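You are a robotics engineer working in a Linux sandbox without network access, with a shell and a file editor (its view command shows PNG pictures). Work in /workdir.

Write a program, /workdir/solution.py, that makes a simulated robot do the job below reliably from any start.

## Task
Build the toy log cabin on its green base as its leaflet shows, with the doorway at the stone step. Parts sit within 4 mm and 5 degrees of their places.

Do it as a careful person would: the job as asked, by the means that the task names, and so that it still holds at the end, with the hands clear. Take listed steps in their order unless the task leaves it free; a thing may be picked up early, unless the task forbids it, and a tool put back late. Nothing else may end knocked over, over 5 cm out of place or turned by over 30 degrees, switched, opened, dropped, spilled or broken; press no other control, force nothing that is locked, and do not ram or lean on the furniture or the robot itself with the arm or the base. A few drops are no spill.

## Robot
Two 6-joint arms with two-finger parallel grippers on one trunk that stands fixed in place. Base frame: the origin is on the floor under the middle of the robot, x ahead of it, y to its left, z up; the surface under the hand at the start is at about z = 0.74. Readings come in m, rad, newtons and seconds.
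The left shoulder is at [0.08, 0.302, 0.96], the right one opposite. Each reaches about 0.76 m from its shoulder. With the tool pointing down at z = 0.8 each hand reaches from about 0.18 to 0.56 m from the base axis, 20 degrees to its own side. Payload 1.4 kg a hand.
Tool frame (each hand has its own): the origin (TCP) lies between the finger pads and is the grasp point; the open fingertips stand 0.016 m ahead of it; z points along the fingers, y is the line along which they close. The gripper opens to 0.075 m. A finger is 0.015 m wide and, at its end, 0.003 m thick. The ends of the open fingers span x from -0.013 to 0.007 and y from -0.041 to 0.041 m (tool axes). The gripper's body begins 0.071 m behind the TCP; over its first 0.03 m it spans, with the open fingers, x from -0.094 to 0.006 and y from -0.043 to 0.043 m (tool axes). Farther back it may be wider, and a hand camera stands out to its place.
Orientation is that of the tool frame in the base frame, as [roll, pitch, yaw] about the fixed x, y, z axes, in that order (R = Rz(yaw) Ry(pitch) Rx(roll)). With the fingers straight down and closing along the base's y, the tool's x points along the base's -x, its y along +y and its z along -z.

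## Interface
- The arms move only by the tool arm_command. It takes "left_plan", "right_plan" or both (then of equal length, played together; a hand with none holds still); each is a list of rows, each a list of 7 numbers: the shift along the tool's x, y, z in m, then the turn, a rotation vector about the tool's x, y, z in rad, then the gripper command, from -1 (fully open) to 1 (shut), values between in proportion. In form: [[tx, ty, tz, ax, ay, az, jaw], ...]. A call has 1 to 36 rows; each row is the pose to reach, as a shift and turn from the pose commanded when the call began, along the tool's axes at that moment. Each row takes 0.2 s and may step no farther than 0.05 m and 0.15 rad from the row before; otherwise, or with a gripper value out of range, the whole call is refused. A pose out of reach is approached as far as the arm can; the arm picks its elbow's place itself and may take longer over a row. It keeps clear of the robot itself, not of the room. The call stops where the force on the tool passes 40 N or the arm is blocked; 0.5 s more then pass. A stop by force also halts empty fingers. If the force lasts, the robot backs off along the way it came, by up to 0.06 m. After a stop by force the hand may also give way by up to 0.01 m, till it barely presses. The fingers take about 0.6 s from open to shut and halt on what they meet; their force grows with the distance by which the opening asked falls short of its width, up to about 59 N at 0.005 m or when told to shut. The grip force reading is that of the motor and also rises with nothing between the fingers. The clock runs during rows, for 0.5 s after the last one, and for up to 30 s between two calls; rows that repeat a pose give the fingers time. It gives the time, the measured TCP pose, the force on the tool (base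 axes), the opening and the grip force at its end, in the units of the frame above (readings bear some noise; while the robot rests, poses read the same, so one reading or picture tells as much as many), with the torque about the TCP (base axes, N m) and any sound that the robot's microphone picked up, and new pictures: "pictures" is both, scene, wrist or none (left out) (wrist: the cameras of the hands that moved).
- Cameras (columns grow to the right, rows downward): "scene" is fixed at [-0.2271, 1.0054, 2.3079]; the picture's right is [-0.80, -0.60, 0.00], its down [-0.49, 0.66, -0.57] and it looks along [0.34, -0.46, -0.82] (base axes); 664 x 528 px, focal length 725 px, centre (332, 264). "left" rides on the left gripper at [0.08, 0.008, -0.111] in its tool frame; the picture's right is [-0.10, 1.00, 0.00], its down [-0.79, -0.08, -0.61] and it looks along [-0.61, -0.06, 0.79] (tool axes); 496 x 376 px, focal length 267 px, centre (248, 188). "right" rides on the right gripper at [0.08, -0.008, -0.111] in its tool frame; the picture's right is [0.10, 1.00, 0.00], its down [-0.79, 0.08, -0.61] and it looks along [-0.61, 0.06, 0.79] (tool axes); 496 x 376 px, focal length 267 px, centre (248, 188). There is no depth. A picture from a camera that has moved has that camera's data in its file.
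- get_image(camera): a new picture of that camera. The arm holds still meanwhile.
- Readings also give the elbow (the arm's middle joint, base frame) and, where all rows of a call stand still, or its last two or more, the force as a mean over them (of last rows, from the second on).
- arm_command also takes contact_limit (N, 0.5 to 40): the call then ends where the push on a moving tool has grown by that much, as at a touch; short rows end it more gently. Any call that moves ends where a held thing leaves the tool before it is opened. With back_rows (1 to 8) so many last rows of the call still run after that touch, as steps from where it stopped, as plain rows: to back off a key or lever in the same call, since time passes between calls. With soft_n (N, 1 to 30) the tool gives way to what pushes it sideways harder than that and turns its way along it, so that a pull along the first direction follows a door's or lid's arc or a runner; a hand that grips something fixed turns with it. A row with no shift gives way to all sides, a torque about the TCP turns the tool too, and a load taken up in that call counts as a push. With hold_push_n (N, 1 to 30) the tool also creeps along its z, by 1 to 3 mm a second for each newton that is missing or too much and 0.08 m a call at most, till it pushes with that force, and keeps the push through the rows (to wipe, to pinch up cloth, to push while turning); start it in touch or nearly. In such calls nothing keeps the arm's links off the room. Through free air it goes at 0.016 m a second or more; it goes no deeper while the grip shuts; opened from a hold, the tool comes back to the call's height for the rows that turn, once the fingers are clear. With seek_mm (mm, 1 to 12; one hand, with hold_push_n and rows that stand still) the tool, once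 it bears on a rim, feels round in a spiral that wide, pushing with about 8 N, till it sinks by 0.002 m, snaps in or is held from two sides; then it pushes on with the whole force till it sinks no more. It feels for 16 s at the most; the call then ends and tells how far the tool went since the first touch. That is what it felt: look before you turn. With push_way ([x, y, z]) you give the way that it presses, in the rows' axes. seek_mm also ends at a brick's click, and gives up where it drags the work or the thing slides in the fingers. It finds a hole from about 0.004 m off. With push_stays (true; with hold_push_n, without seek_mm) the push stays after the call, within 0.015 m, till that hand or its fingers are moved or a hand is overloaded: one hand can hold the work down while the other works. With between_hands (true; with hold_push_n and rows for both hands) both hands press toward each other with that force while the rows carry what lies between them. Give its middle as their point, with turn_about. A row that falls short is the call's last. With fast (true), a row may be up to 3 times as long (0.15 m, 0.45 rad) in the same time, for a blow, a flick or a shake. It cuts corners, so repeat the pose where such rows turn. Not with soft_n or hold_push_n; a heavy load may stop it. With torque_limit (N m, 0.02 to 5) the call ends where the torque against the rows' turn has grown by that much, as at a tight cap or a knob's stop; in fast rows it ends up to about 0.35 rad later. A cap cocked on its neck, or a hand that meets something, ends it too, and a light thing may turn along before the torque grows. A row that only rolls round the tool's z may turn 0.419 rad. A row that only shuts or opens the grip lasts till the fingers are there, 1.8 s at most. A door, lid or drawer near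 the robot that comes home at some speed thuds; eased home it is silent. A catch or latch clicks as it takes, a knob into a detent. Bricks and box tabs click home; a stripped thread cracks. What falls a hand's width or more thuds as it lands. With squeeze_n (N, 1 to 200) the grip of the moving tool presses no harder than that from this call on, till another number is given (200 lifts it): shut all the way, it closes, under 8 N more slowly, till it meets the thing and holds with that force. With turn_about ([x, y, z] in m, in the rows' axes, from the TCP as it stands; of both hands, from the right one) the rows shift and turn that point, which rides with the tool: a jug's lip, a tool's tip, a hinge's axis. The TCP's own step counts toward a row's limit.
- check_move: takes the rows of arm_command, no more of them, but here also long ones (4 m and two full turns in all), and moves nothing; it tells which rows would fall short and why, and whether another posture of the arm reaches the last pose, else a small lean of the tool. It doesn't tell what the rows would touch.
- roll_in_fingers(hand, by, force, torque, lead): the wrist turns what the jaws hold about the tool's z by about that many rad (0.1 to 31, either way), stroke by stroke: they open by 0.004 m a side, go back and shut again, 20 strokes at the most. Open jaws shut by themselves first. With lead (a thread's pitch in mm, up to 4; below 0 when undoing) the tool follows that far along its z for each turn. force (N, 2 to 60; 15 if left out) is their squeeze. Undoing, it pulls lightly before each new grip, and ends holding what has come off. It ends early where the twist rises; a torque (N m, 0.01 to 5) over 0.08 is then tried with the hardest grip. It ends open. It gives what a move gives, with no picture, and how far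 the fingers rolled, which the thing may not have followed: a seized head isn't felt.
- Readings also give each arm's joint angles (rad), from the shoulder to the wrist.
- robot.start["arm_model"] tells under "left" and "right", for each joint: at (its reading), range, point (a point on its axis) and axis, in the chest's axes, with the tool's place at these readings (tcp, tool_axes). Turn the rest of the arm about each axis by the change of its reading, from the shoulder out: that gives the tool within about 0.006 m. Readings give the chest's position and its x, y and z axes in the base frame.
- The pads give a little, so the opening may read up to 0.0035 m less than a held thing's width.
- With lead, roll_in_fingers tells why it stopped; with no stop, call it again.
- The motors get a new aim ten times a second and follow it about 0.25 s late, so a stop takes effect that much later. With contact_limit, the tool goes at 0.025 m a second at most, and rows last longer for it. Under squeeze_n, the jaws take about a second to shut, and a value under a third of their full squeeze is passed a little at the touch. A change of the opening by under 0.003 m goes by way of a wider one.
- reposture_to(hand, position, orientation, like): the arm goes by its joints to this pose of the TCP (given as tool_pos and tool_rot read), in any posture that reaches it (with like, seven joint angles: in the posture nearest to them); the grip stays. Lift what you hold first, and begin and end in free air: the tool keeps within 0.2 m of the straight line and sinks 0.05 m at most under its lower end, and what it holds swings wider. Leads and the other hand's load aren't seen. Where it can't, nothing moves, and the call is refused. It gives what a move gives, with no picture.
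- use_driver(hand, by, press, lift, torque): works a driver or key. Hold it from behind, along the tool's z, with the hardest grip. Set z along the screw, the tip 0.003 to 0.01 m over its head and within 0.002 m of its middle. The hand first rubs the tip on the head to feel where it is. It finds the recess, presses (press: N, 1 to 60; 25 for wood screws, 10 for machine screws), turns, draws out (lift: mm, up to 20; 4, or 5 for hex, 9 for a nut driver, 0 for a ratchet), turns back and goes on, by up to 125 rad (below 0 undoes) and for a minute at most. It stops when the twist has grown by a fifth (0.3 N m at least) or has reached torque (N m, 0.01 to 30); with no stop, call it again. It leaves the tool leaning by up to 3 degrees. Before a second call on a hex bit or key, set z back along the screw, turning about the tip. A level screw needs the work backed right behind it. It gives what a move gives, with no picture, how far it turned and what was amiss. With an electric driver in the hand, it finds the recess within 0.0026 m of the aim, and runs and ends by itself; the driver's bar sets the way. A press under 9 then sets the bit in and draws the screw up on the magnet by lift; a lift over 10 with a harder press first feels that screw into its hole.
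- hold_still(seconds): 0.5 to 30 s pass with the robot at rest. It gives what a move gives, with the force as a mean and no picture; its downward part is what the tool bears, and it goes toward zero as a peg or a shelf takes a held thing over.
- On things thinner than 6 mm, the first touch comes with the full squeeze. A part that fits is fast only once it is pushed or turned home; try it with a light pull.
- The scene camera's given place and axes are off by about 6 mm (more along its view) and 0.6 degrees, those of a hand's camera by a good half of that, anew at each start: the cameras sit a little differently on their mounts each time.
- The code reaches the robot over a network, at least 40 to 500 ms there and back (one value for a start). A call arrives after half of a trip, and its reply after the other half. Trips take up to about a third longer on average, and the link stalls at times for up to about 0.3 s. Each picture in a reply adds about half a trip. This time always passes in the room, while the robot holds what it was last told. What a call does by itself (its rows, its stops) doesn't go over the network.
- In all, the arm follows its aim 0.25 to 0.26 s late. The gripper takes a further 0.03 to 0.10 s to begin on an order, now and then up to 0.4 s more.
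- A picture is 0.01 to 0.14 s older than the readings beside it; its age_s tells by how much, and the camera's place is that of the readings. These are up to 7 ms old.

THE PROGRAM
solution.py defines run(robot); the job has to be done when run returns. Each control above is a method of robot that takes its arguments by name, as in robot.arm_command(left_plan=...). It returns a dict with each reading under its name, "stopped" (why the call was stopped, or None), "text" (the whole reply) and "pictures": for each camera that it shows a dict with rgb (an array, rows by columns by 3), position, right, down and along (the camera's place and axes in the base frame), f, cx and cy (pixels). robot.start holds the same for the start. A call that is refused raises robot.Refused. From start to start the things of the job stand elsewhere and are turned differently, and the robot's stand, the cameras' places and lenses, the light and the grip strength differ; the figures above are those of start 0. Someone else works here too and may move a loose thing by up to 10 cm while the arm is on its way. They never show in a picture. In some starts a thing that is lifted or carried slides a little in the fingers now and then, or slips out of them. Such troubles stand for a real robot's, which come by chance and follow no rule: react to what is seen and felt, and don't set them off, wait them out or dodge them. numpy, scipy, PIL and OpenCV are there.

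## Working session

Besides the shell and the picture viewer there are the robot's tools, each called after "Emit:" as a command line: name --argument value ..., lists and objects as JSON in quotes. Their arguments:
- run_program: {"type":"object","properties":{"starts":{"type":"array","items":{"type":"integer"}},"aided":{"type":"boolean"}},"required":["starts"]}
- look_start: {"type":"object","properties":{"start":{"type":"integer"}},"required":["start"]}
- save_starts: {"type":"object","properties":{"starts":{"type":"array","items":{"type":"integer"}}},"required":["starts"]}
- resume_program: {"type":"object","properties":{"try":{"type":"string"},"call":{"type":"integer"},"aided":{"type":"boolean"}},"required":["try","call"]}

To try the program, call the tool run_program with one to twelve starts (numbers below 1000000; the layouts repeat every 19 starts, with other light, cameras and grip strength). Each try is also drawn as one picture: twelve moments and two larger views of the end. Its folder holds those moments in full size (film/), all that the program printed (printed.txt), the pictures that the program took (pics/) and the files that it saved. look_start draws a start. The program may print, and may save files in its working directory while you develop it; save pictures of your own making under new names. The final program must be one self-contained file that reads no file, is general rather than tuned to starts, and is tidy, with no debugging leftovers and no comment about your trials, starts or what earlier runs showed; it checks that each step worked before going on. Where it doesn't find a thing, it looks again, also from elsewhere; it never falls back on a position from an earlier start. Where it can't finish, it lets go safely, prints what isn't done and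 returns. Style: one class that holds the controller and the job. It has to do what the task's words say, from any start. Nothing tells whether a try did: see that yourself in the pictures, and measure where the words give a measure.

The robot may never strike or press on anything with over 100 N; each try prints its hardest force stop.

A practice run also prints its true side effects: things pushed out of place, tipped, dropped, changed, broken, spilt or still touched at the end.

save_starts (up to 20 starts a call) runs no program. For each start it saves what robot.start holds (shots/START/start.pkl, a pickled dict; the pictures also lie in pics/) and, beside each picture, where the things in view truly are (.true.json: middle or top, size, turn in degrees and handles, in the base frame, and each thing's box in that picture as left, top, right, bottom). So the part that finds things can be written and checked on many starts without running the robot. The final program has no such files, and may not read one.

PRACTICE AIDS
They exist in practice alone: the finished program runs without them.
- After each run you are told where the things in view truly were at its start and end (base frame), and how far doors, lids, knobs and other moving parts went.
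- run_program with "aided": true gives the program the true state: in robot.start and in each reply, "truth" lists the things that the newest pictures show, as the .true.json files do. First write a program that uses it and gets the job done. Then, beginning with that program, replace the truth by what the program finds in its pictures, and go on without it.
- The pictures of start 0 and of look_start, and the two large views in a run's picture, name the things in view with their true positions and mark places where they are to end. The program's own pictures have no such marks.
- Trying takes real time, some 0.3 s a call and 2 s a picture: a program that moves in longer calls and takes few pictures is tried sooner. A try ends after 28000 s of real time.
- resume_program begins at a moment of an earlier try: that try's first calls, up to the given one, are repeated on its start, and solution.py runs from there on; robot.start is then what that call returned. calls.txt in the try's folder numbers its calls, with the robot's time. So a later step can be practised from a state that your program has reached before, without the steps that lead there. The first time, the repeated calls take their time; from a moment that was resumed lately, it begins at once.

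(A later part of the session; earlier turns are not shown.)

```bash
cd /workdir; cat src/f_look.py src/g_move.py
```

```text
    def observe(self, arm, picture, focus=None):
        """Brings all that is known into line with a picture; the part in focus gets more care."""
        view = self.view_from(arm, picture)
        if self.base is None and not self.find_base(view, arm):
            return
        self.cov[arm.slot, arm.slot][-6:, -6:] += np.diag(DRIFT / 5) ** 2
        if arm.held:
            self.refresh(arm.held)
        areas = {part: (self.outline(view, arm, part) & ~view.hidden).sum() for part in self.things()}
        bodies = [arm.hand] + [part for part in areas if areas[part] > 40]
        trust = np.array([arm.held is None] + [True] * (len(bodies) - 1), float)
        prior = self.mean
        landmark = max((part for part in areas if part.parent is None), key=areas.get)
        if areas[landmark] > 300:
            self.take_hint(view, arm, landmark)
        fit = self.match(view, arm, bodies, trust, (10, 6, 3, 2), prior)
        absent = np.array([0] + [self.absence(view, arm, body) for body in bodies[1:]])
        self.note('fit', [(b.kind, round(q, 2), round(a, 2)) for b, q, a in zip(bodies, fit.support, absent)])  # DEV
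        least = np.array([(0.3 if body is focus else 0.5) * (body in self.loose()) for body in bodies])
        cabin = np.array([self.base in (body, body.parent) for body in bodies])
        astray = areas[self.base] > 4000 and fit.support[cabin].max() < 0.25
        gone = ((absent > 0.2) & (fit.support < 0.7)) | (fit.support < least) | (cabin & astray)
        if gone.any():
            self.mean, trust = prior, trust * ~gone
            fit = self.match(view, arm, bodies, trust, (10, 6, 3, 2), prior)
        self.cov = fit.cov
        for body, share, found, lack in zip(bodies, fit.support, fit.found, absent):
            there = lack < 0.2 or share > 0.7
            body.support, body.found = share * there, found * there
        if astray:
            self.refit(view, arm, bodies, trust, self.base)
        self.base.lost = astray and self.base.support < 0.25
        if focus in bodies and focus.support < focus.expected:
            self.refit(view, arm, bodies, trust, focus)
            focus.expected = np.clip(focus.support - 0.1, 0.25, 0.7)
        for part in self.loose():
            if part in bodies and part.support < 0.7 and self.absence(view, arm, part) > 0.2:
                self.forget(part)
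        if arm.held is None:
            self.discover(view, arm)

    def refresh(self, part):
        """Each picture shows a held part alike, so only a clear shift is kept from the last one."""
        shift = self.mean[part.slot]
        self.reset(part, part.parent, moved(part.anchor, shift - np.clip(shift, -part.play, part.play)), part.play)

    def forget(self, part):
        """Strikes a part off the list, and makes the table round its last place worth a look."""
        self.note('forget', part.kind)  # DEV
        self.parts.remove(part)
        self.rouse(0.1 + 2 * (norm(CELLS[:, :2] - self.place(part)[:2, 3], axis=1) < 0.15))

    def rouse(self, interest):
        self.interest += interest * IN_REACH
        for arm in self.arms:
            arm.views = None

    def loose(self, kind=None):
        return [part for part in self.parts if part.parent is None and kind in (None, part.kind)]

    def things(self):
        return [self.base, *self.parts] if self.base else []

    def absence(self, view, arm, body):
        """The share of a body's outline in which the ground shows."""
        labels = view.labels[grown(self.outline(view, arm, body), -1) & ~view.hidden]
        return ((labels == TABLE) | ((labels == GREEN) & (body is not self.base))).sum() / (len(labels) + 30)

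    def shift_by_colour(self, view, arm, body, steps):
        """The place in the camera's frame, near the known one, where a body covers its colour best."""
        others = [self.outline(view, arm, part) for part in self.parts if part is not body]
        worth = colour_worth(view, body.solid.colour, np.any([view.hidden, *others], 0))
        return climb(view, worth, body.solid.bulk, self.relate(arm.camera, [body])[0][0], steps)[1]

    def take_hint(self, view, arm, body):
        """Where the camera's place is too unsure for edges, starts from a body's patch of colour."""
        (place,), effect = self.relate(arm.camera, [body])
        doubt = effect @ self.cov @ effect.T
        if np.sqrt(np.trace(doubt[:3, :3])) * view.focal / norm(place[:3, 3]) < 6:
            return
        steps = np.diag(spread(8, 8, 6, 2, 2, 3))[range(6) if body is self.base else [0, 1]]
        found = self.shift_by_colour(view, arm, body, steps)
        sigma = spread(2, 2, 2, 1.5, 1.5, 1) if body is self.base else spread(2, 2, 9, 9, 9, 9)
        miss, cov = twist_to(place, found), self.cov
        if miss @ inv(doubt + np.diag(sigma ** 2)) @ miss < 36:
            self.assume(arm.camera, body, found, sigma)
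        self.cov = cov

    def refit(self, view, arm, bodies, trust, part):
        """Fits a part afresh from several starts, and keeps the best fit if it is clearly better."""
        index = bodies.index(part)
        trust = np.where(np.arange(len(bodies)) == index, 1, trust)
        ways = [0, 1, 5]
        if part is self.base:
            sigma = spread(16, 16, 0.1, 0.05, 0.05, 6)
        elif part is arm.held:
            sigma, ways = np.where(part.sliding, 4, 2) * part.play, np.flatnonzero(part.sliding)
        else:
            sigma = spread(4, 2, 4, 4, 6, 3) if part.parent else spread(5, 5, 0.2, 1, 0.2, 5)
        found = self.shift_by_colour(view, arm, part, np.diag(sigma)[ways])
        now = self.local(part)
        starts = [inv(self.place(part.parent)) @ self.place(arm.camera) @ found, now]
        starts += [now @ pose((x * MM, 0, z * MM)) for x, z in ((-5, 0), (5, 0), (0, 5), (-14, 0), (14, 0))]
        mean, cov = self.mean, self.cov
        best = (max(part.support + 0.1, 0.35), mean, cov, part.anchor)
        for count, start in enumerate(starts[:7 if part.parent else 4]):
            if best[0] > 0.85 or (count > 2 and part.support > 0.6):
                break
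            self.mean, self.cov = mean.copy(), cov.copy()
            self.reset(part, part.parent, start, sigma)
            fit = self.match(view, arm, bodies, trust, (6, 3, 2), self.mean)
            self.note('refit', part.kind, round(fit.support[index], 2), fit.found[index], part.found, twist_to(now, self.local(part)) / UNIT)  # DEV
            if fit.support[index] > best[0] and fit.found[index] > 0.95 * part.found and self.absence(view, arm, part) < 0.25:
                part.support, part.found = fit.support[index], fit.found[index]
                best = (part.support, self.mean, fit.cov, start)
        _, self.mean, self.cov, part.anchor = best

    def find_base(self, view, arm):
        if ((view.labels == GREEN) & ~view.hidden).sum() < 8000:
            return False
        camera = self.place(arm.camera)
        misfit, place = recognise_base(view, camera, view.hidden)
        self.note('base', round(misfit, 2))  # DEV
        step = silhouette(view, shape(SHAPES['base'].pieces[1:2]), place)
        if misfit < 0.15 and (step & ~view.hidden & (view.labels > GREEN)).sum() > max(200, 0.6 * step.sum()):
            self.base = self.new_frame(None, level(camera @ place, TABLE_Z), spread(40, 40, 0.1, 0.05, 0.05, 10),
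                                       kind='base', solid=SHAPES['base'], support=1, lost=False)
        return self.base is not None

    def discover(self, view, arm):
        """Adds the loose parts that show whole and are not known well, and maps the free table."""
        sure = [part for part in self.things() if part is self.base or part.parent or part.support > 0.8]
        known = grown(np.any([self.outline(view, arm, part) for part in sure], 0), 3)
        cut = view.hidden.copy()
        cut[[0, -1]] = cut[:, [0, -1]] = True
        camera, ground_shows = self.place(arm.camera), known | (view.labels == TABLE)
        odd = np.zeros_like(cut)
        for colours, kinds in (([WOOD, BROWN, RED], KINDS[:-1]), ([GREY], KINDS[-1:])):
            patches = grown(grown(np.isin(view.labels, colours) & ~known & ~view.hidden, -1), 1)
            blobs = cv2.connectedComponents(patches.astype(np.uint8))[1]
            for index in np.flatnonzero(np.bincount(blobs.ravel())[1:] > 120) + 1:
                blob = blobs == index
                ring = grown(blob, 5) & ~grown(blob, 2) & ~cut
                if not ring.any() or ground_shows[ring].mean() < 0.7:
                    continue
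                corners = ground(view, camera, np.argwhere(blob)[::20, ::-1], TABLE_Z)
                if norm(corners - camera[:3, 3], axis=1).max() < 2.4 * (camera[2, 3] - TABLE_Z):
                    odd |= blob & (GREY not in colours and norm(np.ptp(corners, axis=0)) < 0.25)
                    if not (grown(blob, 3) & cut).any():
                        self.add_part(view, arm, *recognise(view, camera, blob, known, kinds))
        known = grown(np.any([self.outline(view, arm, part) for part in self.things()], 0), 4)
        self.map_table(view, camera, cut, known, grown(odd & ~known, -3))

    def add_part(self, view, arm, score, kind, place):
        """Takes a guess for a part if its edges bear it out better than those of a part known there."""
        if score < 0.7:
            return
        mean, cov = self.mean, self.cov
        part = self.new_frame(None, place, spread(8, 8, 0.2, 1, 0.2, 8), kind=kind, solid=SHAPES[kind],
                              seat=None, seated=False, handy=False, moves=0, failures=defaultdict(float))
        fit = self.match(view, arm, [arm.hand, part], np.arange(2), (5, 3, 2), self.mean)
        part.support, self.cov = fit.support[1], fit.cov
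        middle = np.array([[(*place[:3, 3], 0)]])
        rivals = [other for other in self.loose() if room_between(middle, [(other.solid, self.place(other))]) < 0.003]
        self.note('new', kind, round(score, 2), round(part.support, 2), len(rivals))  # DEV
        if part.support < max([0.7] + [other.support + 0.05 for other in rivals]):
            self.mean, self.cov = mean, cov
        elif [other.kind for other in rivals] == [kind]:
            same = rivals[0]
            turns = part.solid.symmetries
            turn = turns[np.trace(inv(self.place(same)) @ self.place(part) @ turns, axis1=1, axis2=2).argmax()]
            self.reset(same, part, turn, np.zeros(6))
            self.hand_over(same, None)
            same.support, self.mean, self.cov = part.support, self.mean[:-6], self.cov[:-6, :-6]
        else:
            self.parts = [other for other in self.parts if other not in rivals] + [part]

    def map_table(self, view, camera, cut, known, odd):
        """Notes where the table shows. Round odd patches, which no known part explains, interest grows."""
        points = carry(inv(camera), CELLS)
        x, y = np.clip(project(view, points), 0, view.size - 1).astype(int).T
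        seen = ~cut[y, x] & (norm(points, axis=1) < 2.5 * (camera[2, 3] - TABLE_Z))
        self.table += np.where(view.labels[y, x] == TABLE, 1, -0.3 * ~known[y, x]) * seen
        round_odd = grown((seen & odd[y, x]).reshape(len(CELL_X), -1), 7).ravel()
        self.interest = np.where(round_odd, 3, self.interest * np.where(seen, 0.08, 1))

    # Moving. Paths are planned in true joint angles.

    def solve(self, arm, hands, bend=LEAST_BEND):
        """The true joint angles that bring the hand to these poses, and whether they do."""
        return inverse(arm.chain, inv(self.local(arm.parent)) @ hands @ inv(self.local(arm.hand)), bend)

    def hand_at(self, arm, angles):
        return self.local(arm.parent) @ forward(arm.chain, angles)[0] @ self.local(arm.hand)

    def reading_for(self, arm, angles, lag):
        return angles - self.errors(arm, angles - self.errors(arm, angles, lag)[0], lag)[0]

    def take_readings(self, arm, angles):
        turn, arm.angles = angles - arm.angles, angles
        arm.lag = np.clip(arm.lag + turn / PLAY, -1, 1)
        kept, drift = np.exp(-norm(turn) / 0.4), slice(arm.slot.stop - 6, arm.slot.stop)
        self.mean[drift] *= kept
        self.cov[drift] *= kept
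        self.cov[:, drift] *= kept
        self.cov[drift, drift] += np.diag(DRIFT ** 2) * (1 - kept ** 2)

    def send(self, arm, commands, opening=None, **options):
        """Plays joint commands as rows; a new opening comes with the last. Gives the last reply.

        Rows count from the pose last commanded. A call that is cut short leaves that pose unknown,
        so it is then set anew; a stop also takes the other hand's command back to where that hand is.
        """
        for first in range(0, len(commands), 36):
            tools = forward(arm.chain, np.array([arm.command, *commands[first:first + 36]]))[0]
            rows = np.c_[twist_to(tools[0], tools[1:]), np.full(len(tools) - 1, 1 - 2 * arm.opening / OPEN)]
            last = first + 36 >= len(commands)
            if last and opening is not None:
                arm.opening, rows[-1, 6] = opening, 1 - 2 * opening / OPEN
            reply = self.robot.arm_command(**{arm.name + '_plan': rows.tolist()}, **(options if last else {}))
            arm.command = commands[first:first + 36][-1]
            if reply['stopped'] or 'out of reach' in reply['text']:
                self.note('STOP', reply['stopped'], [l for l in reply['text'].split('\n') if 'reach' in l])  # DEV
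                return {**self.reanchor(arm, reply), 'stopped': reply['stopped'] or 'out of reach'}
        return reply

    def reanchor(self, arm, reply):
        for each in self.arms if reply['stopped'] else [arm]:
            each.command = joint_readings(each.chain, reply, each.name)
        with suppress(self.robot.Refused):
            reply = self.robot.reposture_to(hand=arm.name, position=reply[arm.name + '_tool_pos'],
                                            orientation=reply[arm.name + '_tool_rot'],
                                            like=reply[arm.name + '_joint angles'])
        return reply

    def read(self, reply):
        for arm in self.arms:
            arm.width = reply[arm.name + '_width']
            self.take_readings(arm, joint_readings(arm.chain, reply, arm.name))

    def drive(self, arm, path, step=STRIDE, look=True, focus=None, free=True):
        """Moves through joint angles, making up for friction and backlash, and then looks.

        Joints that are to stay get a command in the middle of their dead band, where they don't creep.
        """
        commands, corners = [arm.command], []
        here, lag, way = self.true_angles(arm), arm.lag, np.zeros(6)
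        for there in path:
            way = np.where(abs(there - here) > 1e-4, np.sign(there - here), way)
            lag = np.where(way, way, lag)
            lead = way * (dead_band(arm.chain, there) + np.where(way > 0, *arm.push)) - SAG
            if step < STRIDE:
                commands += joint_steps(arm.chain, commands[-1], self.reading_for(arm, here, lag) + lead, STRIDE)
            corners.append(self.reading_for(arm, there, lag))
            commands += joint_steps(arm.chain, commands[-1], corners[-1] + lead, step)
            here = there
        rest = max(2 - len(commands), min(1 + look * (1 + (here[2] < TRAVEL_BEND)), len(commands) // 4))
        reply = self.send(arm, commands[1:] + commands[-1:] * rest, **({'pictures': 'wrist'} if look else {}))
        for corner in corners[:-1] if not reply['stopped'] else ():
            self.take_readings(arm, corner)
        self.read(reply)
        miss = (arm.angles - corners[-1]) * abs(way)
        self.note('drive', len(commands) - 1 + rest, way.astype(int), miss * 1000, reply['stopped'] or '')  # DEV
        if step == STRIDE or reply['stopped']:
            arm.push = arm.push / 2
        elif free:
            arm.push = np.clip(arm.push - 0.5 * miss * way * np.array([way > 0, way < 0]), -0.005, 0.01)
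        if arm.held and (arm.width < arm.held.grip.least - MM or 'left the tool' in (reply['stopped'] or '')):
            raise Slipped
        if look:
            pictures = reply.get('pictures') or self.robot.get_image(camera=arm.name)['pictures']
            self.observe(arm, pictures[arm.name], focus)
        return not reply['stopped']

    def relax(self, arm, **options):
        self.drive(arm, [self.true_angles(arm)], CREEP, **options)

    def set_fingers(self, arm, opening):
        slack = joint_steps(arm.chain, arm.command, arm.angles - SAG, STRIDE) or [arm.command]
        self.read(self.send(arm, slack + slack[-1:], opening, squeeze_n=SQUEEZE))

    def joint_twists(self, arm, frame):
        """A frame's twist for each joint's turn, as columns."""
        return adjoint(inv(self.place(frame)) @ self.place(arm)) @ forward(arm.chain, self.true_angles(arm))[1]

    def nudge(self, arm, frame, goal, gauge, caution):
        """Brings a frame nearer to a goal, by those joints that do more good than their jitter harms."""
        in_tool = inv(self.place(arm)) @ self.place(frame)
        used = np.array(list(product((0, 1), repeat=6)))[:, None]
        there = np.tile(self.true_angles(arm), (len(used), 1))
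        low, high = joint_limits(arm.chain)
        for _ in range(2):
            tools, twists, _ = forward(arm.chain, there)
            miss = gauge @ twist_to(self.local(arm.parent) @ tools @ in_tool, goal)[..., None]
            effects = gauge @ adjoint(inv(in_tool)) @ twists * used
            rows = np.swapaxes(effects, 1, 2)
            turns = np.linalg.solve(rows @ effects + 100 * np.eye(6), rows @ miss)
            turns = np.clip(there + turns[..., 0], low - 0.025, high + 0.025) - there
            there = there + turns
        left = miss - effects @ turns[..., None]
        best = ((left ** 2).sum((1, 2)) + caution * ((effects * jitter(there[0])) ** 2).sum((1, 2))).argmin()
        return best > 0 and self.drive(arm, [there[best]], CREEP, look=False)

    def misfit(self, frame, goal, gauge):
        """How far a frame is from a goal. A gauge turns a twist into shares of what is allowed."""
        self.note('miss', twist_to(self.place(frame), goal) / UNIT, (gauge @ twist_to(self.place(frame), goal)))  # DEV
        return abs(gauge @ twist_to(self.place(frame), goal)).max()

    def settle(self, arm, frame, goal, gauge, tries):
        """Nudges a frame to a goal by the arm's readings alone. Says whether the arm has moved."""
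        for done in range(tries):
            if self.misfit(frame, goal, gauge) < 1 + done / 15:
                return done > 0
            if not self.nudge(arm, frame, goal, gauge, 0.25 if done < tries - 2 else 1):
                return done > 0
        return True

    def steer(self, arm, frame, goal, gauge, focus):
        """Settles and looks till a frame is seen at its goal, which is asked for anew after each look.

        Gives the misfit that is left.
        """
        for done in range(3):
            if self.misfit(frame, goal(), gauge) < 1.2 + done / 8 or self.apart(frame, goal()):
                break
            if not self.settle(arm, frame, goal(), gauge, 7):
                break
            self.relax(arm, focus=focus)
        return self.misfit(frame, goal(), gauge)

    def apart(self, frame, goal):
        """Whether a frame is too far from a goal to be nudged there."""
        return (abs(twist_to(self.place(frame), goal)) > spread(40, 40, 40, 20, 20, 20)).any()

    def hand_cloud(self, arm, opening):
        """The balls that stand for a hand and what it holds."""
        held = [carry_balls(self.local(arm.held), part_balls(arm.held.solid))] if arm.held else []
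        return np.vstack([hand_balls(round(opening, 3)), *held])

    def obstacles(self, skip=None, seat=None):
        """What stands on the table now, or what will stand there when a seat's turn has come."""
        things = [part for part in self.things() if part is not skip and part.parent in (None, self.base)]
        built = []
        if seat:
            turn = self.seats.index(seat)
            wanted = [later.kind for later in self.seats[turn + 1:]] + ['base']
            things = [part for part in things if part.kind in wanted and part.parent is None]
            built = [(SHAPES[done.kind], self.place(self.base) @ done.place) for done in self.seats[:turn]]
        return [(part.solid, self.place(part)) for part in things] + built

    def room(self, arm, angles, opening, obstacles, loaded=True):
        """How much room an arm has at each of these postures; the fingers may come closest."""
        hands, wrist = self.hand_at(arm, angles), forward(arm.chain, angles)[2][..., 3:5, :]
        wrist = np.concatenate([carry(self.local(arm.parent), wrist), np.full((len(angles), 2, 1), 0.05)], -1)
        cloud = self.hand_cloud(arm, opening) if loaded else hand_balls(opening)
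        balls = np.concatenate([carry_balls(hands, cloud), wrist], 1)
        gaps = np.minimum(room_between(balls, obstacles), room_between(balls, self.fixtures) - 0.004)
        y, z, radius = np.moveaxis(balls[..., 1:], -1, 0)
        gaps = np.minimum(gaps, np.minimum(y - self.sides[0], self.sides[1] - y) - radius)
        gaps = np.minimum(gaps, np.minimum(y * arm.side + 0.27, z - TABLE_Z + 0.02 * (radius == 0)) - radius)
        return (gaps - 0.006 * (radius > 0)).min(1)

    def has_room(self, arm, hand, skip=None):
        """Whether a hand pose is in reach and clear of all but one part."""
        angles = self.solve(arm, hand[None])[0]
        return (norm(twist_to(self.hand_at(arm, angles[0]), hand)[:3]) < 0.004
                and self.room(arm, angles, max(arm.opening, arm.width), self.obstacles(skip))[0] > -0.002)

    def route(self, arm, hand):
        """The lowest path to a hand pose that keeps well over all that stands on the table."""
        opening, obstacles = max(arm.opening, arm.width), self.obstacles()
        goal = self.solve(arm, hand)[0]
        ends = self.hand_at(arm, np.array([self.true_angles(arm), goal]))
        x, y, z, radius = np.moveaxis(carry_balls(ends, self.hand_cloud(arm, opening)), -1, 0)
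        near = norm(ends[0, :2, 3] - ends[1, :2, 3]) < 0.03 and norm(twist_to(*ends)[3:]) < 0.3
        floor = ends[:, 2, 3].max() if near else TABLE_Z + 0.064 + (ends[:, 2, 3] - z.min(1)).max()
        _, side, top = SHAPES['robot'].high
        under = (z - radius < top) & (abs(y) - radius < side)
        ends[:, 0, 3] += np.maximum(0, (SHAPES['robot'].high[0] + 0.015 + radius - x) * under).max(1)
        bend = LEAST_BEND if near else TRAVEL_BEND
        routes = []
        for pull, height in product((0, 0.06, 0.14), floor + np.arange(0, 0.17, 0.02)):
            tops = ends.copy()
            tops[:, 2, 3] = np.maximum(ends[:, 2, 3], height)
            vias = self.hand_at(arm, np.linspace(*self.solve(arm, tops, bend)[0], 4))
            vias[:, 2, 3] = np.linspace(*tops[:, 2, 3], 4)
            vias[:, 0, 3] -= np.clip(vias[:, 0, 3] - 0.42, 0, pull)
            path = self.solve(arm, np.concatenate([tops[:1], vias, tops[1:]]), bend)[0]
            rooms = self.room(arm, np.linspace(path[:-1], path[1:], 7).reshape(-1, 6), opening, obstacles)
            routes.append((np.maximum((0.008 if near else 0.016) - rooms, 0).sum(), path))
            if routes[-1][0] == 0:
                break
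        first, last = self.solve(arm, ends)[0]
        path = np.vstack([first, min(routes, key=lambda route: route[0])[1], last, goal])
        self.note('travel', len(routes), round(min(route[0] for route in routes) * 1000))  # DEV
        for i in reversed(range(len(path) - 1)):
            path[i] = np.where(abs(path[i] - path[i + 1]) < 0.01, path[i + 1], path[i])
        return path

    def travel(self, arm, hand, **options):
        """Takes a hand to a pose, with the other one out of the way. After a stop it tries once more, slowly."""
        for other in self.arms:
            if other is not arm and not other.parked:
                self.park(other)
        arm.parked = False
        return any(self.drive(arm, self.route(arm, hand), step, **options) for step in (STRIDE, STRIDE / 2))

    def park(self, arm):
        for height in (0.96, 1.02):
            hand = hand_pose((0.26, arm.side * 0.36, height), 10 * arm.side)
            arm.parked = arm.parked or self.drive(arm, self.route(arm, hand), look=False)
        if not arm.parked:
            raise GiveUp(f'the {arm.name} arm is stuck')
```

```bash
cd /workdir; cat src/h_survey.py src/i_plan.py
```

```text
    # Finding the parts.

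    def best_view(self, interest):
        """The arm and hand pose whose picture would show most of the cells of interest."""
        cells = np.arange(len(CELLS)).reshape(len(CELL_X), -1)[::4, ::4].ravel()
        x, y, yaw, lean = np.array(list(product((0.25, 0.33, 0.41, 0.49), np.arange(-0.06, 0.5, 0.08),
                                                range(-90, 91, 30), (-10, 5, 20, 35)))).T
        views = []
        for arm in self.arms:
            hands = hand_pose(np.c_[x, y * arm.side, 0.955 + lean * MM], yaw * arm.side, lean)
            if arm.views is None:
                angles, reached = self.solve(arm, hands)
                arm.views = 1.0 * (reached & (self.room(arm, angles, OPEN, self.obstacles()) > 0.02))
            usable = np.flatnonzero(arm.views)
            hands = hands[usable]
            points = carry(inv(hands @ self.local(arm.camera)), CELLS[cells])
            right, down = np.moveaxis(points[..., :2] / np.maximum(points[..., 2:], 0.01), -1, 0)
            worth = np.clip((0.85 - abs(right)) * 5, 0, 1) * np.clip((0.27 - abs(down + 0.39)) * 8, 0, 1)
            scores = worth * np.clip((0.55 - norm(points, axis=-1)) * 6, 0, 1) @ interest[cells]
            scores *= (0.8 if arm.parked else 1) * (1 - 0.3 * norm(hands[:, :3, 3] - self.place(arm.hand)[:3, 3], axis=1))
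            scores *= arm.views[usable]
            views.append((scores.max(), arm, hands[scores.argmax()], usable[scores.argmax()]))
        score, arm, hand, best = max(views, key=lambda view: view[0])
        arm.views[(np.hypot(x - x[best], y - y[best]) < 0.09) & (yaw == yaw[best])] *= 0.5
        return score, arm, hand

    def look_at(self, arm, point, yaw, lean, distance, focus=None):
        """Looks at a point from a given side, if there is room for that."""
        hand = hand_pose((0, 0, 0), yaw * arm.side, lean)
        hand[:3, 3] = point - carry(hand @ self.local(arm.camera), np.array([[0, -0.3, 0.95]]) * distance)[0]
        hand[2, 3] = max(hand[2, 3], point[2] + 0.1)
        angles = self.solve(arm, hand)[0]
        if self.room(arm, angles[None], OPEN, self.obstacles())[0] > 0.015:
            arm.opening = OPEN
            self.travel(arm, self.hand_at(arm, angles), focus=focus)

    def search(self, enough=np.inf):
        """Looks where there is most to see, till all parts are known and no view is worth enough."""
        for _ in range(30):
            kinds = [part.kind for part in self.parts]
            missing = any(kinds.count(kind) < sum(seat.kind == kind for seat in SEATS) for kind in KINDS)
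            if not missing and enough == np.inf:
                return
            score, arm, hand = self.best_view(self.interest)
            self.note('survey', round(score), len(kinds))  # DEV
            if score < (1 if missing else enough):
                return
            arm.opening = OPEN
            self.travel(arm, hand)

    def survey(self):
        """Looks round till the base, the leaflet and all parts are known."""
        for arm in self.arms:
            self.fit_fingers(arm, self.robot.start['pictures'][arm.name])
        spots = [(0.41, 0.02), (0.5, -0.05), (0.32, 0.05), (0.42, -0.12), (0.45, 0.15)]
        for arm, yaw, spot in product(self.arms, (-10, -70), spots):
            if self.base is None:
                self.look_at(arm, np.array([*spot, TABLE_Z]), yaw, 10, 0.35)
        if self.base is None:
            raise GiveUp('the base was not found')
        for arm in sorted(self.arms, key=lambda arm: arm.parked):
            for side in ((-80, 5, 0.28), (15, 15, 0.28)):
                self.look_at(arm, self.place(self.base)[:3, 3] + 0.02 * UP, *side)
        self.search(40)
        self.map_room()
        self.seats = sorted(SEATS, key=lambda seat: (seat.step, -(self.place(self.base) @ seat.place)[0, 3]))

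    def map_room(self):
        """Takes the leaflet's place and the table's sides from the map."""
        score, place = leaflet_place(self.table)
        if score > 0.4:
            self.fixtures[1] = (SHAPES['leaflet'], place)
        free = (self.table > 0).reshape(len(CELL_X), -1).sum(0) > 20
        self.sides = CELL_Y[free][[0, -1]]
        self.note('room', round(score, 2), place[:2, 3], round(np.arctan2(place[1, 0], place[0, 0]) / DEG), self.sides)  # DEV

    # Planning.

    def rate(self, arm, part, places, obstacles, among, picking=False):
        """The cost of some of the grips on a part, at each of these places and in each of its turns."""
        tools, entries, rises, openings, swings = (
            grip_values(part.kind, name) for name in ('tool', 'entry', 'rise', 'opening', 'swings'))
        places = (places[:, None] @ part.solid.symmetries)[:, :, None]
        costs = np.zeros((*places.shape[:2], len(tools))) + np.where(among, 0, np.inf)
        if picking:
            chosen = np.isfinite(costs) & swings
            swung = carry_balls((places @ entries @ inv(tools))[chosen], part_balls(part.solid))
            costs[chosen] = np.where(room_between(swung, obstacles + self.fixtures).min(1) > 0, 0, np.inf)
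            tools = entries
        low = places @ tools
        for hands in (low, pose(way_out(low) * (rises[:, None] + 0.01)) @ low):
            angles, chosen = np.zeros((*costs.shape, 6)), np.isfinite(costs)
            angles[chosen], reached = self.solve(arm, hands[chosen])
            costs[chosen] += np.where(reached, (np.maximum(0.9 - angles[chosen, 2], 0) / 0.4) ** 2, np.inf)
            for opening in np.unique(openings[np.isfinite(costs).any((0, 1))]):
                chosen = np.isfinite(costs) & (openings == opening)
                room = self.room(arm, angles[chosen], opening, obstacles, loaded=False)
                costs[chosen] += np.where(room > MM, (np.maximum(0.006 - room, 0) / 0.003) ** 2, np.inf)
        chosen = np.isfinite(costs)
        costs[chosen] += 2 * (room_between(carry_balls(hands[chosen], SIGHT), self.fixtures).min(1) < 0)
        return costs

    def rate_pick(self, arm, part, among, seat=None):
        """The cost of the grips on a part where it lies, now or when a seat's turn has come."""
        costs = self.rate(arm, part, self.place(part)[None], self.obstacles(part, seat), among, picking=True)[0]
        return costs + grip_values(part.kind, 'cost') + part.failures[arm]

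    def rate_put(self, arm, part, seat, among):
        goal = self.place(self.base) @ seat.place
        costs = self.rate(arm, part, goal[None], self.obstacles(part, seat), among)[0]
        return costs + grip_values(part.kind, 'glance') + 2 * self.setbacks[seat, arm]

    def best_move(self, arm, part, here, there, **target):
        """The cheapest way to take a part to a seat or a spot, given the costs of the grips at both ends."""
        costs = here[:, None] + there
        first, second, index = np.unravel_index(costs.argmin(), costs.shape)
        turn, grip = part.solid.symmetries[first], Record(**vars(grips_for(part.kind)[index]))
        grip.tool, grip.entry = turn @ grip.tool, turn @ grip.entry
        choice = np.full(here.shape, False)
        choice[first, index] = True
        return Record(cost=costs.min(), arm=arm, part=part, grip=grip, choice=choice,
                      turn=part.solid.symmetries[second] @ inv(turn), **target)

    def free_spots(self, part):
        """Places on the table, in reach of an arm, where a part has room all round."""
        x, y, yaw = np.array(list(product(np.arange(0.27, 0.6, 0.04), np.arange(-0.4, 0.45, 0.04),
                                          range(0, 180, 30)))).T
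        spots = pose(np.c_[x, y, 0 * x + TABLE_Z - part.solid.low[2]]) @ turned('z', yaw)
        balls = carry_balls(spots, part_balls(part.solid))
        room = room_between(balls, self.obstacles(part) + self.fixtures).min(1)
        cells = ((balls[..., :2] - CELLS[0, :2]) / CELL).round().astype(int)
        free = grown(self.table.reshape(len(CELL_X), -1) >= 0, -4)[cells[..., 0], cells[..., 1]].all(1)
        chosen = np.flatnonzero(free & (room > 0.012) & (np.hypot(x - 0.06, abs(y) - 0.3) < 0.52))
        return spots[self.random.permutation(chosen)[:150]]

    def relays(self, part, seat, picks):
        """Moves that set a part down on a free spot; their cost includes the way on to its seat."""
        def cheapest(costs):
            return np.isfinite(costs.min(0)) & (costs.min(0) <= np.sort(costs.min(0))[9])

        spots, onward, moves = self.free_spots(part), [], []
        for arm in self.arms:
            puts = self.rate_put(arm, part, seat, ~grip_values(part.kind, 'swings')) + grip_values(part.kind, 'cost')
            costs = self.rate(arm, part, spots, self.obstacles(part, seat), cheapest(puts))
            onward.append((costs + puts.min(0)).min((1, 2)))
        for arm, here in picks.items():
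            costs = self.rate(arm, part, spots, self.obstacles(part), cheapest(here))
            for spot, there, rest in zip(spots, costs, np.min(onward, 0)):
                moves.append(self.best_move(arm, part, here, there + 3 + min(rest, 40), seat=None, spot=spot))
        return moves

    def plan(self, seat, parts, straight=True):
        """The best move toward a seat: straight there if that is allowed, or first to a spot."""
        moves = []
        for limit in (4, np.inf):
            among = grip_values(seat.kind, 'cost') < limit
            picks = {part: {arm: self.rate_pick(arm, part, among) for arm in self.arms} for part in parts}
            for arm in self.arms if straight else ():
                puts = self.rate_put(arm, parts[0], seat, among)
                moves += [self.best_move(arm, part, picks[part][arm], puts, seat=seat) for part in parts]
            if any(move.cost < 7 for move in moves):
                break
        else:
            part = min(parts, key=lambda part: np.min(list(picks[part].values())))
            moves += self.relays(part, seat, picks[part])
        return cheapest_of(moves)

    def last_seat(self, part):
        return [seat for seat in self.seats if seat.kind == part.kind][-1]

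    def is_endangered(self, part):
        """Whether the growing cabin will make a loose part much harder to pick up than it is now."""
        def ease(limit, seat=None):
            return min(self.rate_pick(arm, part, grip_values(part.kind, 'cost') < limit, seat).min()
                       for arm in self.arms)

        part.handy = part.handy or part.moves > 0 or ease(3, self.last_seat(part)) < 5
        return not part.handy and ease(np.inf, self.last_seat(part)) > ease(np.inf) + 4

    def next_move(self, seat):
        """What to do for an open seat: clear what lies on it, save parts from being walled in, or fill it."""
        for part in sorted((part for part in self.parts if part.seat), key=lambda part: -part.seat.step):
            if part.seat.step > seat.step:
                return self.plan(part.seat, [part], straight=False)
        for part in self.loose():
            if part.kind != seat.kind and self.is_endangered(part):
                move = self.plan(self.last_seat(part), [part], straight=False)
                if move:
                    return move
        parts = [part for part in self.parts if part.seat is seat] or self.loose(seat.kind)
        move = self.plan(seat, parts)
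        balls = np.array([carry_balls(self.place(part), part_balls(part.solid)) for part in parts])
        gaps = {part: room_between(balls, [(part.solid, self.place(part))]).min()
                for part in self.loose() if part not in parts}
        for part in sorted(gaps, key=gaps.get):
            if move is None and gaps[part] < 0.04:
                move = self.plan(self.last_seat(part), [part], straight=False)
        return move

    def seat_place(self, seat):
        """A seat's pose on the base, shifted with the parts that it rests on."""
        points, shifts = carry(seat.place, seat.bearings), np.zeros(seat.bearings.shape)
        for below in self.parts:
            if below.seat and below.seat.step < seat.step:
                inside = np.max([depth_in(hull, carry(inv(below.due), points)) for hull in below.solid.hulls], 0)
                shifts[inside > -MM] = (carry(self.local(below) @ inv(below.due), points) - points)[inside > -MM]
        shifts -= np.clip(shifts, -seat.slack, seat.slack)
        span = points[-1] - points[0]
        yaw = np.cross(span, shifts[-1] - shifts[0])[2] / (span @ span + 1e-9)
        return pose(points.mean(0) + shifts.mean(0), yaw * UP) @ pose(-points.mean(0)) @ seat.place
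```

```bash
cd /workdir; cat src/j_work.py src/z_run.py src/dev.py; cat load.py sm.py chk.py build.sh
```

```text
    # Handling the parts.

    def pick(self, arm, part, grip):
        """Grips a part and lifts it. Gives up if the part is not as it was seen before."""
        def above(height):
            return lambda: pose(way_out(self.place(part) @ grip.entry) * height) @ self.place(part) @ grip.entry

        def in_place():
            return part in self.parts and part.support > 0.3 and self.has_room(arm, above(0)(), part)

        arm.opening, part.support, part.expected = grip.opening, 0, 0.7
        if not self.travel(arm, above(grip.rise + 0.015)(), focus=part):
            return False
        rough = np.diag(1 / spread(7, 4, 7, 3, 3, 3))
        if not (in_place() and self.steer(arm, arm.hand, above(grip.rise + 0.013), rough, part) < 1.8 and in_place()):
            return False
        fine = np.diag(1 / spread(2.5, 2, 1.5, 2, 2.5, 2))
        self.settle(arm, arm.hand, above(0)(), fine, 5)
        if self.misfit(arm.hand, above(0)(), fine) > 2:
            return False
        self.hand_over(part, arm.hand)
        arm.held, part.seat, part.seated, part.grip = part, None, False, grip
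        self.set_fingers(arm, 0)
        self.note('gripped', round(arm.width / MM, 1), 'of', grip.width / MM)  # DEV
        if not grip.least < arm.width < grip.width + 0.003:
            self.let_go(arm, None)
            self.back_off(arm, way_out(self.place(arm.hand)), grip.rise + 0.015, part)
            return False

        # The pads square the part up; along them it stays as it was seen, and there it may slide.
        across = abs(grip.tool[:2, 1]).argmax()
        part.sliding = np.array([across == 1, across == 0, True, across == 0 or grip.rounded, across == 1, False])
        part.play = np.where(part.sliding, spread(1, 1, 0.6, 1.2, 1, 1), spread(0.4, 0.4, 0.4, 0.6, 0.6, 0.6))
        seen = twist_to(inv(grip.entry), self.local(part))
        self.reset(part, arm.hand, moved(inv(grip.tool), seen * part.sliding), part.play)
        part.expected = 0.7
        self.back_off(arm, self.place(part)[:3, 2], 0.035, part)
        return True

    def back_off(self, arm, way, distance, focus=None):
        hands = pose(np.outer((0.3, 1), way * distance)) @ self.place(arm.hand)
        self.drive(arm, self.solve(arm, hands)[0], 2 * CREEP, focus=focus)

    def let_go(self, arm, parent):
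        part, arm.held = arm.held, None
        self.hand_over(part, parent)
        part.expected = 0.7
        self.set_fingers(arm, min(part.grip.opening, part.grip.width + 0.012))

    def press(self, arm, part, height):
        """Lowers a held part by the shoulder alone, a little firmer each time, till it is this low."""
        for firmness in (0.001, 0.003, 0.005):
            place = self.place(part)
            if place[2, 3] > height:
                rise = place[2, :3] @ self.joint_twists(arm, part)[:3, 1]
                turn = SHOULDER * (height - firmness - place[2, 3]) / rise
                self.drive(arm, [self.true_angles(arm) + turn], CREEP, look=False, free=False)

    def look_after_push(self, arm):
        self.loosen(self.base, spread(0.3, 0.3, 0, 0, 0, 0.1))
        for part in self.parts:
            self.loosen(part, JOLT * (part.parent is self.base))
        self.relax(arm, focus=arm.held)

    def lower(self, arm, part, goal, stages, tolerance):
        """Lines a held part up so that the shoulder's arc leads it past each rim, and lowers it."""
        upright = levelling(goal())
        for hover, rim, depth in stages:
            arc = self.joint_twists(arm, part)[:, 1]
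            arc /= (upright @ arc)[2]
            shear = np.eye(6) - np.outer(upright @ arc - np.eye(6)[2], np.eye(6)[2])
            if self.steer(arm, part, lambda: moved(pose(rim * UP) @ goal(), arc * (hover - rim)),
                          shear @ upright / tolerance[:, None], part) > 4:
                break
            self.press(arm, part, goal()[2, 3] + depth)
            self.look_after_push(arm)
            self.note('lower', twist_to(goal(), self.place(part)) / UNIT, round(part.support, 2))  # DEV
            if self.place(part)[2, 3] > goal()[2, 3] + depth + MM:
                break
            tolerance = tolerance * [1, 2, 1, 1, 1, 2]

    def centre(self, arm, part, due):
        """Shifts a held part that is down, and with it the parts below, toward the middle of their slack."""
        tolerance = np.maximum(2 * FINE[part.kind] * [0, 0, 0, 1, 1, 1], spread(1.2, 1.2, 1, 0, 0, 1))
        for _ in range(3):
            place, upright = self.place(part), levelling(self.place(part))
            miss = upright @ twist_to(place, self.place(self.base) @ due) * [1, 1, 0, 0, 0, 1]
            goal, gauge = moved(place, inv(upright) @ miss), upright / tolerance[:, None]
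            self.note('centre', miss / UNIT)  # DEV
            if self.misfit(part, goal, gauge) < 1 or not self.nudge(arm, part, goal, gauge, 0.25):
                break
            self.look_after_push(arm)

    def put(self, move):
        """Sets a held part into its seat, or down on a spot of the table. Lets go once it is down."""
        arm, part, seat = move.arm, move.part, move.seat
        stages, bearings = (seat.stages, seat.bearings) if seat else (np.array([(8, 0, 0.8)]) * MM, np.zeros((1, 3)))
        tolerance = FINE[part.kind] * (1 if seat else [4, 4, 2, 1.5, 1.5, 4])

        def goal(aside=np.zeros(6)):
            return moved((self.place(self.base) @ self.seat_place(seat) if seat else move.spot) @ move.turn, aside)

        def hover():
            return pose((stages[0, 0] + 0.01) * UP) @ goal()

        def is_down(margin):
            miss = carry(self.place(part), bearings) - carry(goal(), bearings)
            return miss[:, 2].max() < margin and (not seat or abs(miss).max() < 0.005)

        for attempt in range(8):
            if attempt == 0 or self.apart(part, hover()):
                hand = hover() @ inv(self.local(part))
                if (attempt and not self.has_room(arm, hand)) or not self.travel(arm, hand, focus=part):
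                    return False
            if seat and (self.base.lost or part.support < 0.15):
                return False
            aside = self.random.uniform(-1, 1, 6) * spread(1.2, 1.2, 0, 0, 0, 0.5) * np.clip((attempt - 1) / 3, 0, 1)
            self.lower(arm, part, lambda: goal(aside), stages, tolerance)
            if is_down(0.0036 if attempt else 0.0026):
                if seat:
                    self.centre(arm, part, seat.place @ move.turn)
                self.release(move, goal())
                return True
            self.back_off(arm, UP, max(hover()[2, 3] - 0.008 - self.place(part)[2, 3], 0.003), part)
        return False

    def release(self, move, goal):
        """Opens the fingers, draws them back, and sees where the part has come to rest."""
        arm, part, seat = move.arm, move.part, move.seat
        self.let_go(arm, self.base if seat else None)
        part.moves, part.failures = part.moves + 1, defaultdict(float)
        if seat:
            part.seat, part.due = seat, seat.place @ move.turn
            rest = self.seat_place(seat) @ move.turn
            slid = np.clip(twist_to(rest, self.local(part)), -KNOCK, KNOCK) * [1, 1, 0, 0, 0, 1]
            self.reset(part, self.base, moved(rest, slid), np.zeros(6))
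            self.doubt(self.neighbours(seat))
        else:
            self.reset(part, None, level(self.place(part), goal[2, 3]), spread(2, 2, 0.2, 1, 0.2, 2))
        self.back_off(arm, way_out(self.place(arm.hand)), part.grip.rise + 0.012, part)

    def set_aside(self, move):
        """Frees the hand of a part that would not go down where it was meant to."""
        for _ in range(2):
            picks = {move.arm: np.where(move.choice, 0, np.inf)}
            aside = cheapest_of(self.relays(move.part, move.seat or self.last_seat(move.part), picks))
            if aside and self.put(aside):
                return
        raise GiveUp(f'a {move.part.kind} could not be set down')

    # Checking the cabin.

    def neighbours(self, seat):
        """The parts to check once a seat is filled: its step's when that is whole, at the end the roof's too."""
        step = [other for other in self.seats if other.step == seat.step]
        seats = self.seats[-3:] if seat is self.seats[-1] else step if seat is step[-1] else [seat]
        return [part for part in self.parts if part.seat in seats]

    def doubt(self, parts):
        for part in parts:
            self.loosen(part, KNOCK)
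            part.support = 0

    def is_seated(self, part):
        """Whether a part lies in its seat. If so, the filter is told that it lies flat there."""
        seat = part.seat
        rest = self.seat_place(seat) @ inv(seat.place) @ part.due
        heights = (carry(inv(rest) @ self.local(part), seat.bearings) - seat.bearings)[:, 2]
        miss = twist_to(part.due, self.local(part))
        self.note('seated', part.kind, miss / UNIT, heights / MM, round(part.support, 2))  # DEV
        if heights.max() > 0.0027 or norm(miss[:3]) > 0.0037 or norm(miss[3:]) > 4.5 * DEG:
            return False
        self.assume(self.base, part, rest, spread(5, 5, 0.3, 0.7, 0.3 if len(heights) > 1 else 1, 5))
        return True

    def inspect(self, arm, parts):
        """Looks from more sides at each part that does not show well in its seat."""
        for part in parts:
            part.seated = part.support > 0.5 and self.is_seated(part)
        for part in parts:
            shown = 0
            for yaw in (-60, 10, -110):
                if not part.seated and shown < 2:
                    self.doubt([part])
                    part.expected = 0.7
                    self.look_at(arm, self.place(part)[:3, 3], yaw, 10, 0.2, part)
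                    part.seated, shown = part.support > 0.4 and self.is_seated(part), shown + (part.support > 0.4)
            if not (part.seated or shown):
                self.forget(part)

    # The job.

    def open_seats(self):
        return [seat for seat in self.seats if not any(part.seat is seat and part.seated for part in self.parts)]

    def carry_out(self, move):
        arm, part, seat = move.arm, move.part, move.seat
        self.note('plan', part.kind, arm.name, round(move.cost, 1), self.place(part)[:2, 3], move.grip.label, 'seat %d' % self.seats.index(seat) if seat else move.spot[:2, 3])  # DEV
        try:
            if not self.pick(arm, part, move.grip):
                part.failures[arm] += 2 * move.choice
            elif self.put(move):
                self.inspect(arm, self.neighbours(seat) if seat else [])
            else:
                self.set_aside(move)
                self.setbacks[seat, arm] += 1
                below = [other for other in self.parts if other.seat and seat and other.seat.step == seat.step - 1]
                self.doubt(below)
                self.inspect(arm, below)
        except Slipped:
            self.note('SLIPPED')  # DEV
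            self.let_go(arm, None)
            self.forget(part)
            self.back_off(arm, UP, 0.04)

    def build(self):
        tries = Counter()
        while self.open_seats():
            seat = self.open_seats()[0]
            self.checkpoint(seat)  # DEV
            tries[seat] += 1
            if tries[seat] > 16:
                raise GiveUp(f'a {seat.kind} could not be seated')
            self.search()
            if self.loose(seat.kind) or any(part.seat is seat for part in self.parts):
                move = self.next_move(seat)
                if move is None:
                    raise GiveUp(f'no {seat.kind} is in reach')
                self.carry_out(move)
            else:
                tries[seat] += 4
                self.rouse(1)

    def clear_hands(self):
        """Lowers what a hand still holds till it rests, lets go, and takes both hands away."""
        for arm in self.arms:
            if arm.held:
                with suppress(Slipped):
                    self.press(arm, arm.held, self.place(arm.held)[2, 3] - 0.02)
                self.let_go(arm, None)
                self.back_off(arm, UP, 0.05)
        for arm in sorted(self.arms, key=lambda arm: arm.parked):
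            self.park(arm)

    def run(self):
        try:
            if self.base is not None:  # DEV
                self.survey = lambda: None  # DEV
            self.survey()
            self.build()
        except (GiveUp, self.robot.Refused) as reason:
            print(f'Not finished: {reason}. Not in place:', ', '.join(seat.kind for seat in self.open_seats()))
        with suppress(GiveUp, self.robot.Refused):
            self.clear_hands()


def run(robot):
    CabinBuilder(robot).run()


# ---- development hooks ----
import io, os, pickle, time, traceback, types
UNIT = spread(1, 1, 1, 1, 1, 1)
np.set_printoptions(precision=1, suppress=True, linewidth=200)


def draw(rgb, s, k=2):
    im = cv2.resize(rgb[..., ::-1].astype(np.uint8), None, fx=k, fy=k, interpolation=cv2.INTER_CUBIC)
    for p, f, c in zip(s.pixels, s.found, s.edges.coloured):
        cv2.circle(im, tuple(((p * k - .5) * 8).astype(int).tolist()), 6, ((0, 255, 0) if c else (255, 255, 0)) if f else ((0, 0, 255) if c else (255, 0, 255)), -1, cv2.LINE_AA, 3)
    return im


class Saver(pickle.Pickler):
    def persistent_id(self, o):
        if o is Record: return ('R',)
        if isinstance(o, Record):
            for k, v in SHAPES.items():
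                if o is v: return ('S', k)
            for i, v in enumerate(SEATS):
                if o is v: return ('T', i)


class Loader(pickle.Unpickler):
    def persistent_load(self, p):
        return {'R': lambda: Record, 'S': lambda: SHAPES[p[1]], 'T': lambda: SEATS[p[1]], 'B': lambda: SHAPES['robot'], 'U': lambda: SHAPES['unseen']}[p[0]]()


class Spy:
    def __init__(s, robot): s.r, s.start, s.Refused, s.calls, s.last, s.log = robot, robot.start, robot.Refused, 0, robot.start, []
    def __getattr__(s, name):
        def call(**kw):
            r = getattr(s.r, name)(**kw); s.calls += 1
            if name != 'check_move': s.last = r
            s.log.append((s.calls, name, kw, {k: v for k, v in r.items() if k not in ('pictures',)}))
            return r
        return call


class Dev(CabinBuilder):
    n = 0; lines = None; saving = True; quiet = True
    def note(self, *a):
        def f(x):
            if isinstance(x, list) and x and isinstance(x[0], tuple): return ' '.join('%s:%s%s' % (y[0][:3], y[1], '/%s' % y[2] if y[2] > .03 else '') for y in x)
            if isinstance(x, np.ndarray) and x.shape == (2,): return str(x.round(3).tolist())
            return str(x)
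        line = 'c%d p%d ' % (getattr(self.robot, 'calls', 0), self.n) + ' '.join(map(f, a))
        if self.lines is not None: self.lines.append(line)
        if self.saving: open('live.txt', 'a').write(line + '\n')
        if not self.quiet: print(line)
    def state(self):
        return {k: (v.astype(np.float32) if k in ('table', 'interest') else v) for k, v in vars(self).items() if k not in ('robot', 'shown', 'first', 'last_view', 'lines', 'quiet', 'saving', 'survey')}
    def dump(self, name, *more):
        with open(name, 'wb') as f: Saver(f).dump((self.state(), *more))
    def checkpoint(self, seat):
        if self.saving: self.dump('st/seat%02d_c%d.pkl' % (self.seats.index(seat), self.robot.calls))
    def match(self, *a):
        r = super().match(*a)
        if getattr(self, 'first', None) is None: self.first = self.shown
        return r
    def observe(self, arm, picture, focus=None):
        self.n += 1; self.first = None
        if self.saving:
            p = dict(picture); p['rgb'] = cv2.imencode('.png', p['rgb'])[1]
            self.dump('st/%03d.pkl' % self.n, arm, p, focus)
        before = self.place(arm.hand); t = time.process_time()
        super().observe(arm, picture, focus)
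        self.note('seen', arm.name, '%.1fs' % (time.process_time() - t), twist_to(before, self.place(arm.hand)) / UNIT, *(['held', twist_to(arm.held.anchor, self.local(arm.held)) / UNIT] if arm.held else []))
        if self.saving and self.first is not None: cv2.imwrite('st/%03d.jpg' % self.n, draw(picture['rgb'], self.first)[:560])


def restore(path, robot=None):
    with open(path, 'rb') as f: state, *more = Loader(f).load()
    b = Dev.__new__(Dev); vars(b).update(state); b.robot = robot
    return b, *more


def run(robot):
    os.makedirs('st', exist_ok=True)
    spy = Spy(robot); pickle.dump({k: v for k, v in robot.start.items() if k != 'pictures'}, open('start.pkl', 'wb'))
    if RESUME:
        b = restore(RESUME, spy)[0]; spy.calls = int(RESUME.split('_c')[-1][:-4])
    else: b = Dev(spy)
    b.lines = []; t = time.time()
    try: b.run()
    except Exception: print(traceback.format_exc()[-1500:])
    finally:
        open('log.txt', 'w').write('\n'.join(b.lines) + '\n'); b.dump('end.pkl'); pickle.dump(spy.log, open('calls.pkl', 'wb'))
        print('pictures', b.n, 'calls', spy.calls, 'clock', spy.last['clock'], 'real', round(time.time() - t), 'parts', len(b.parts))
import glob,pickle,time,sys
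_src=''.join(open(f).read() for f in sorted(glob.glob('/workdir/src/[a-z]_*.py'))+['/workdir/src/dev.py'])
open('/tmp/prog.py','w').write(_src)
exec(compile(_src,'/tmp/prog.py','exec'))
from mont import mont
Dev.saving=False; Dev.quiet=False
PAL=np.array([(200,120,60),(0,200,0),(0,200,255),(0,70,150),(0,0,255),(128,128,128)],np.uint8)
def rundir(n): return '/workdir/runs/'+n if '_' in str(n) else glob.glob('/workdir/runs/%03d_*'%int(n))[0]
def picture(run,n):
    b,arm,p,focus=restore(rundir(run)+'/st/%03d.pkl'%n); p['rgb']=cv2.imdecode(p['rgb'],1); b.n-=1; return b,arm,p,focus
def crop(run,n,box,k,gamma=0.6):
    b,arm,p,f=picture(run,n); x0,y0,x1,y1=box
    im=(255*(p['rgb'][y0:y1,x0:x1,::-1]/255.)**gamma).astype(np.uint8)
    return cv2.resize(im,None,fx=k,fy=k,interpolation=cv2.INTER_CUBIC)
import sys,re,glob
# one line per move: what was planned, how many calls it took, lowerings, centrings, trouble
for run in sys.argv[1:]:
    for d in sorted(glob.glob('/workdir/runs/%s*'%run)):
        L=open(d+'/log.txt').read().split('\n')[:-1]; print('==',d.split('/')[-1],L[-1].split()[:2])
        idx=[i for i,l in enumerate(L) if ' plan ' in l]+[len(L)-1]; out=[]
        for i,j in zip(idx,idx[1:]):
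            seg=L[i:j]; c=int(L[j].split()[0][1:])-int(L[i].split()[0][1:]); cnt=lambda t:sum(' '+t in l for l in seg)
            m=re.match(r'c(\d+) p(\d+) plan (\w+) .*?(left|right) (\S+) .*\) (.*)',L[i])
            flags=''.join(' '+t+('x%d'%cnt(t) if cnt(t)>1 else '') for t in ('STOP','SLIPPED','forget','survey') if cnt(t))
            out.append('c%s %s%s %s>%s %dc%s%s%s'%(m[1],m[3][:3],m[4][0].upper(),m[5],m[6].replace('seat ','') if 'seat' in m[6] else 'spot',c,' L%d'%cnt('lower') if cnt('gripped') else ' NOPICK',' C%d'%(cnt('centre')-1) if cnt('centre')>1 else '',flags))
        print(' | '.join(out))
from load import *
import re
# python3 chk.py RUN "basex basey yaw; kind x y z; ..."  -> true errors (cabin frame, mm) beside the program's own estimate
def chk(run,text=''):
    b=restore(rundir(run)+'/end.pkl')[0]; est={}
    for p in b.parts:
        if p.seat: est[p.seat]=(b.local(p)[:3,3]-p.seat.place[:3,3])/MM
    print(run,' '.join('%s%+.1f%+.1f'%(s.kind[:2],*est[s][:2]) for s in b.seats if s in est))
    if text:
        items=[x.split() for x in text.split(';')]; x,y,yaw=map(float,items[0]); B=pose((x*MM,y*MM,.74))@turned('z',yaw)@pose((0,.01,0)); out=[]
        for k,*v in items[1:]:
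            q=carry(inv(B),np.array([list(map(float,v))])*MM)[0]/MM
            c=[s for s in SEATS if s.kind.startswith(k)]; at=lambda s:s.place[:3,3]/MM*([1,38.7/37.1,1] if k=='ro' else 1)
            s=min(c,key=lambda s:norm(at(s)-q)); out.append('%s true%+.1f%+.1f est%+.1f%+.1f'%(k,*(q-at(s))[:2],*est.get(s,(99,99))[:2]))
        print('    '+' | '.join(out))
if __name__=='__main__': chk(*sys.argv[1:])
#!/bin/bash
# build.sh dev [resume-state] | final
cd /workdir
if [ "$1" = final ]; then cat src/[a-z]_*.py | grep -v '# DEV$' > solution.py
else (cat src/[a-z]_*.py src/dev.py; echo "RESUME = '$2'"; cat src/extra.py 2>/dev/null) > solution.py; fi
python3 -m py_compile solution.py && wc -l solution.py
```

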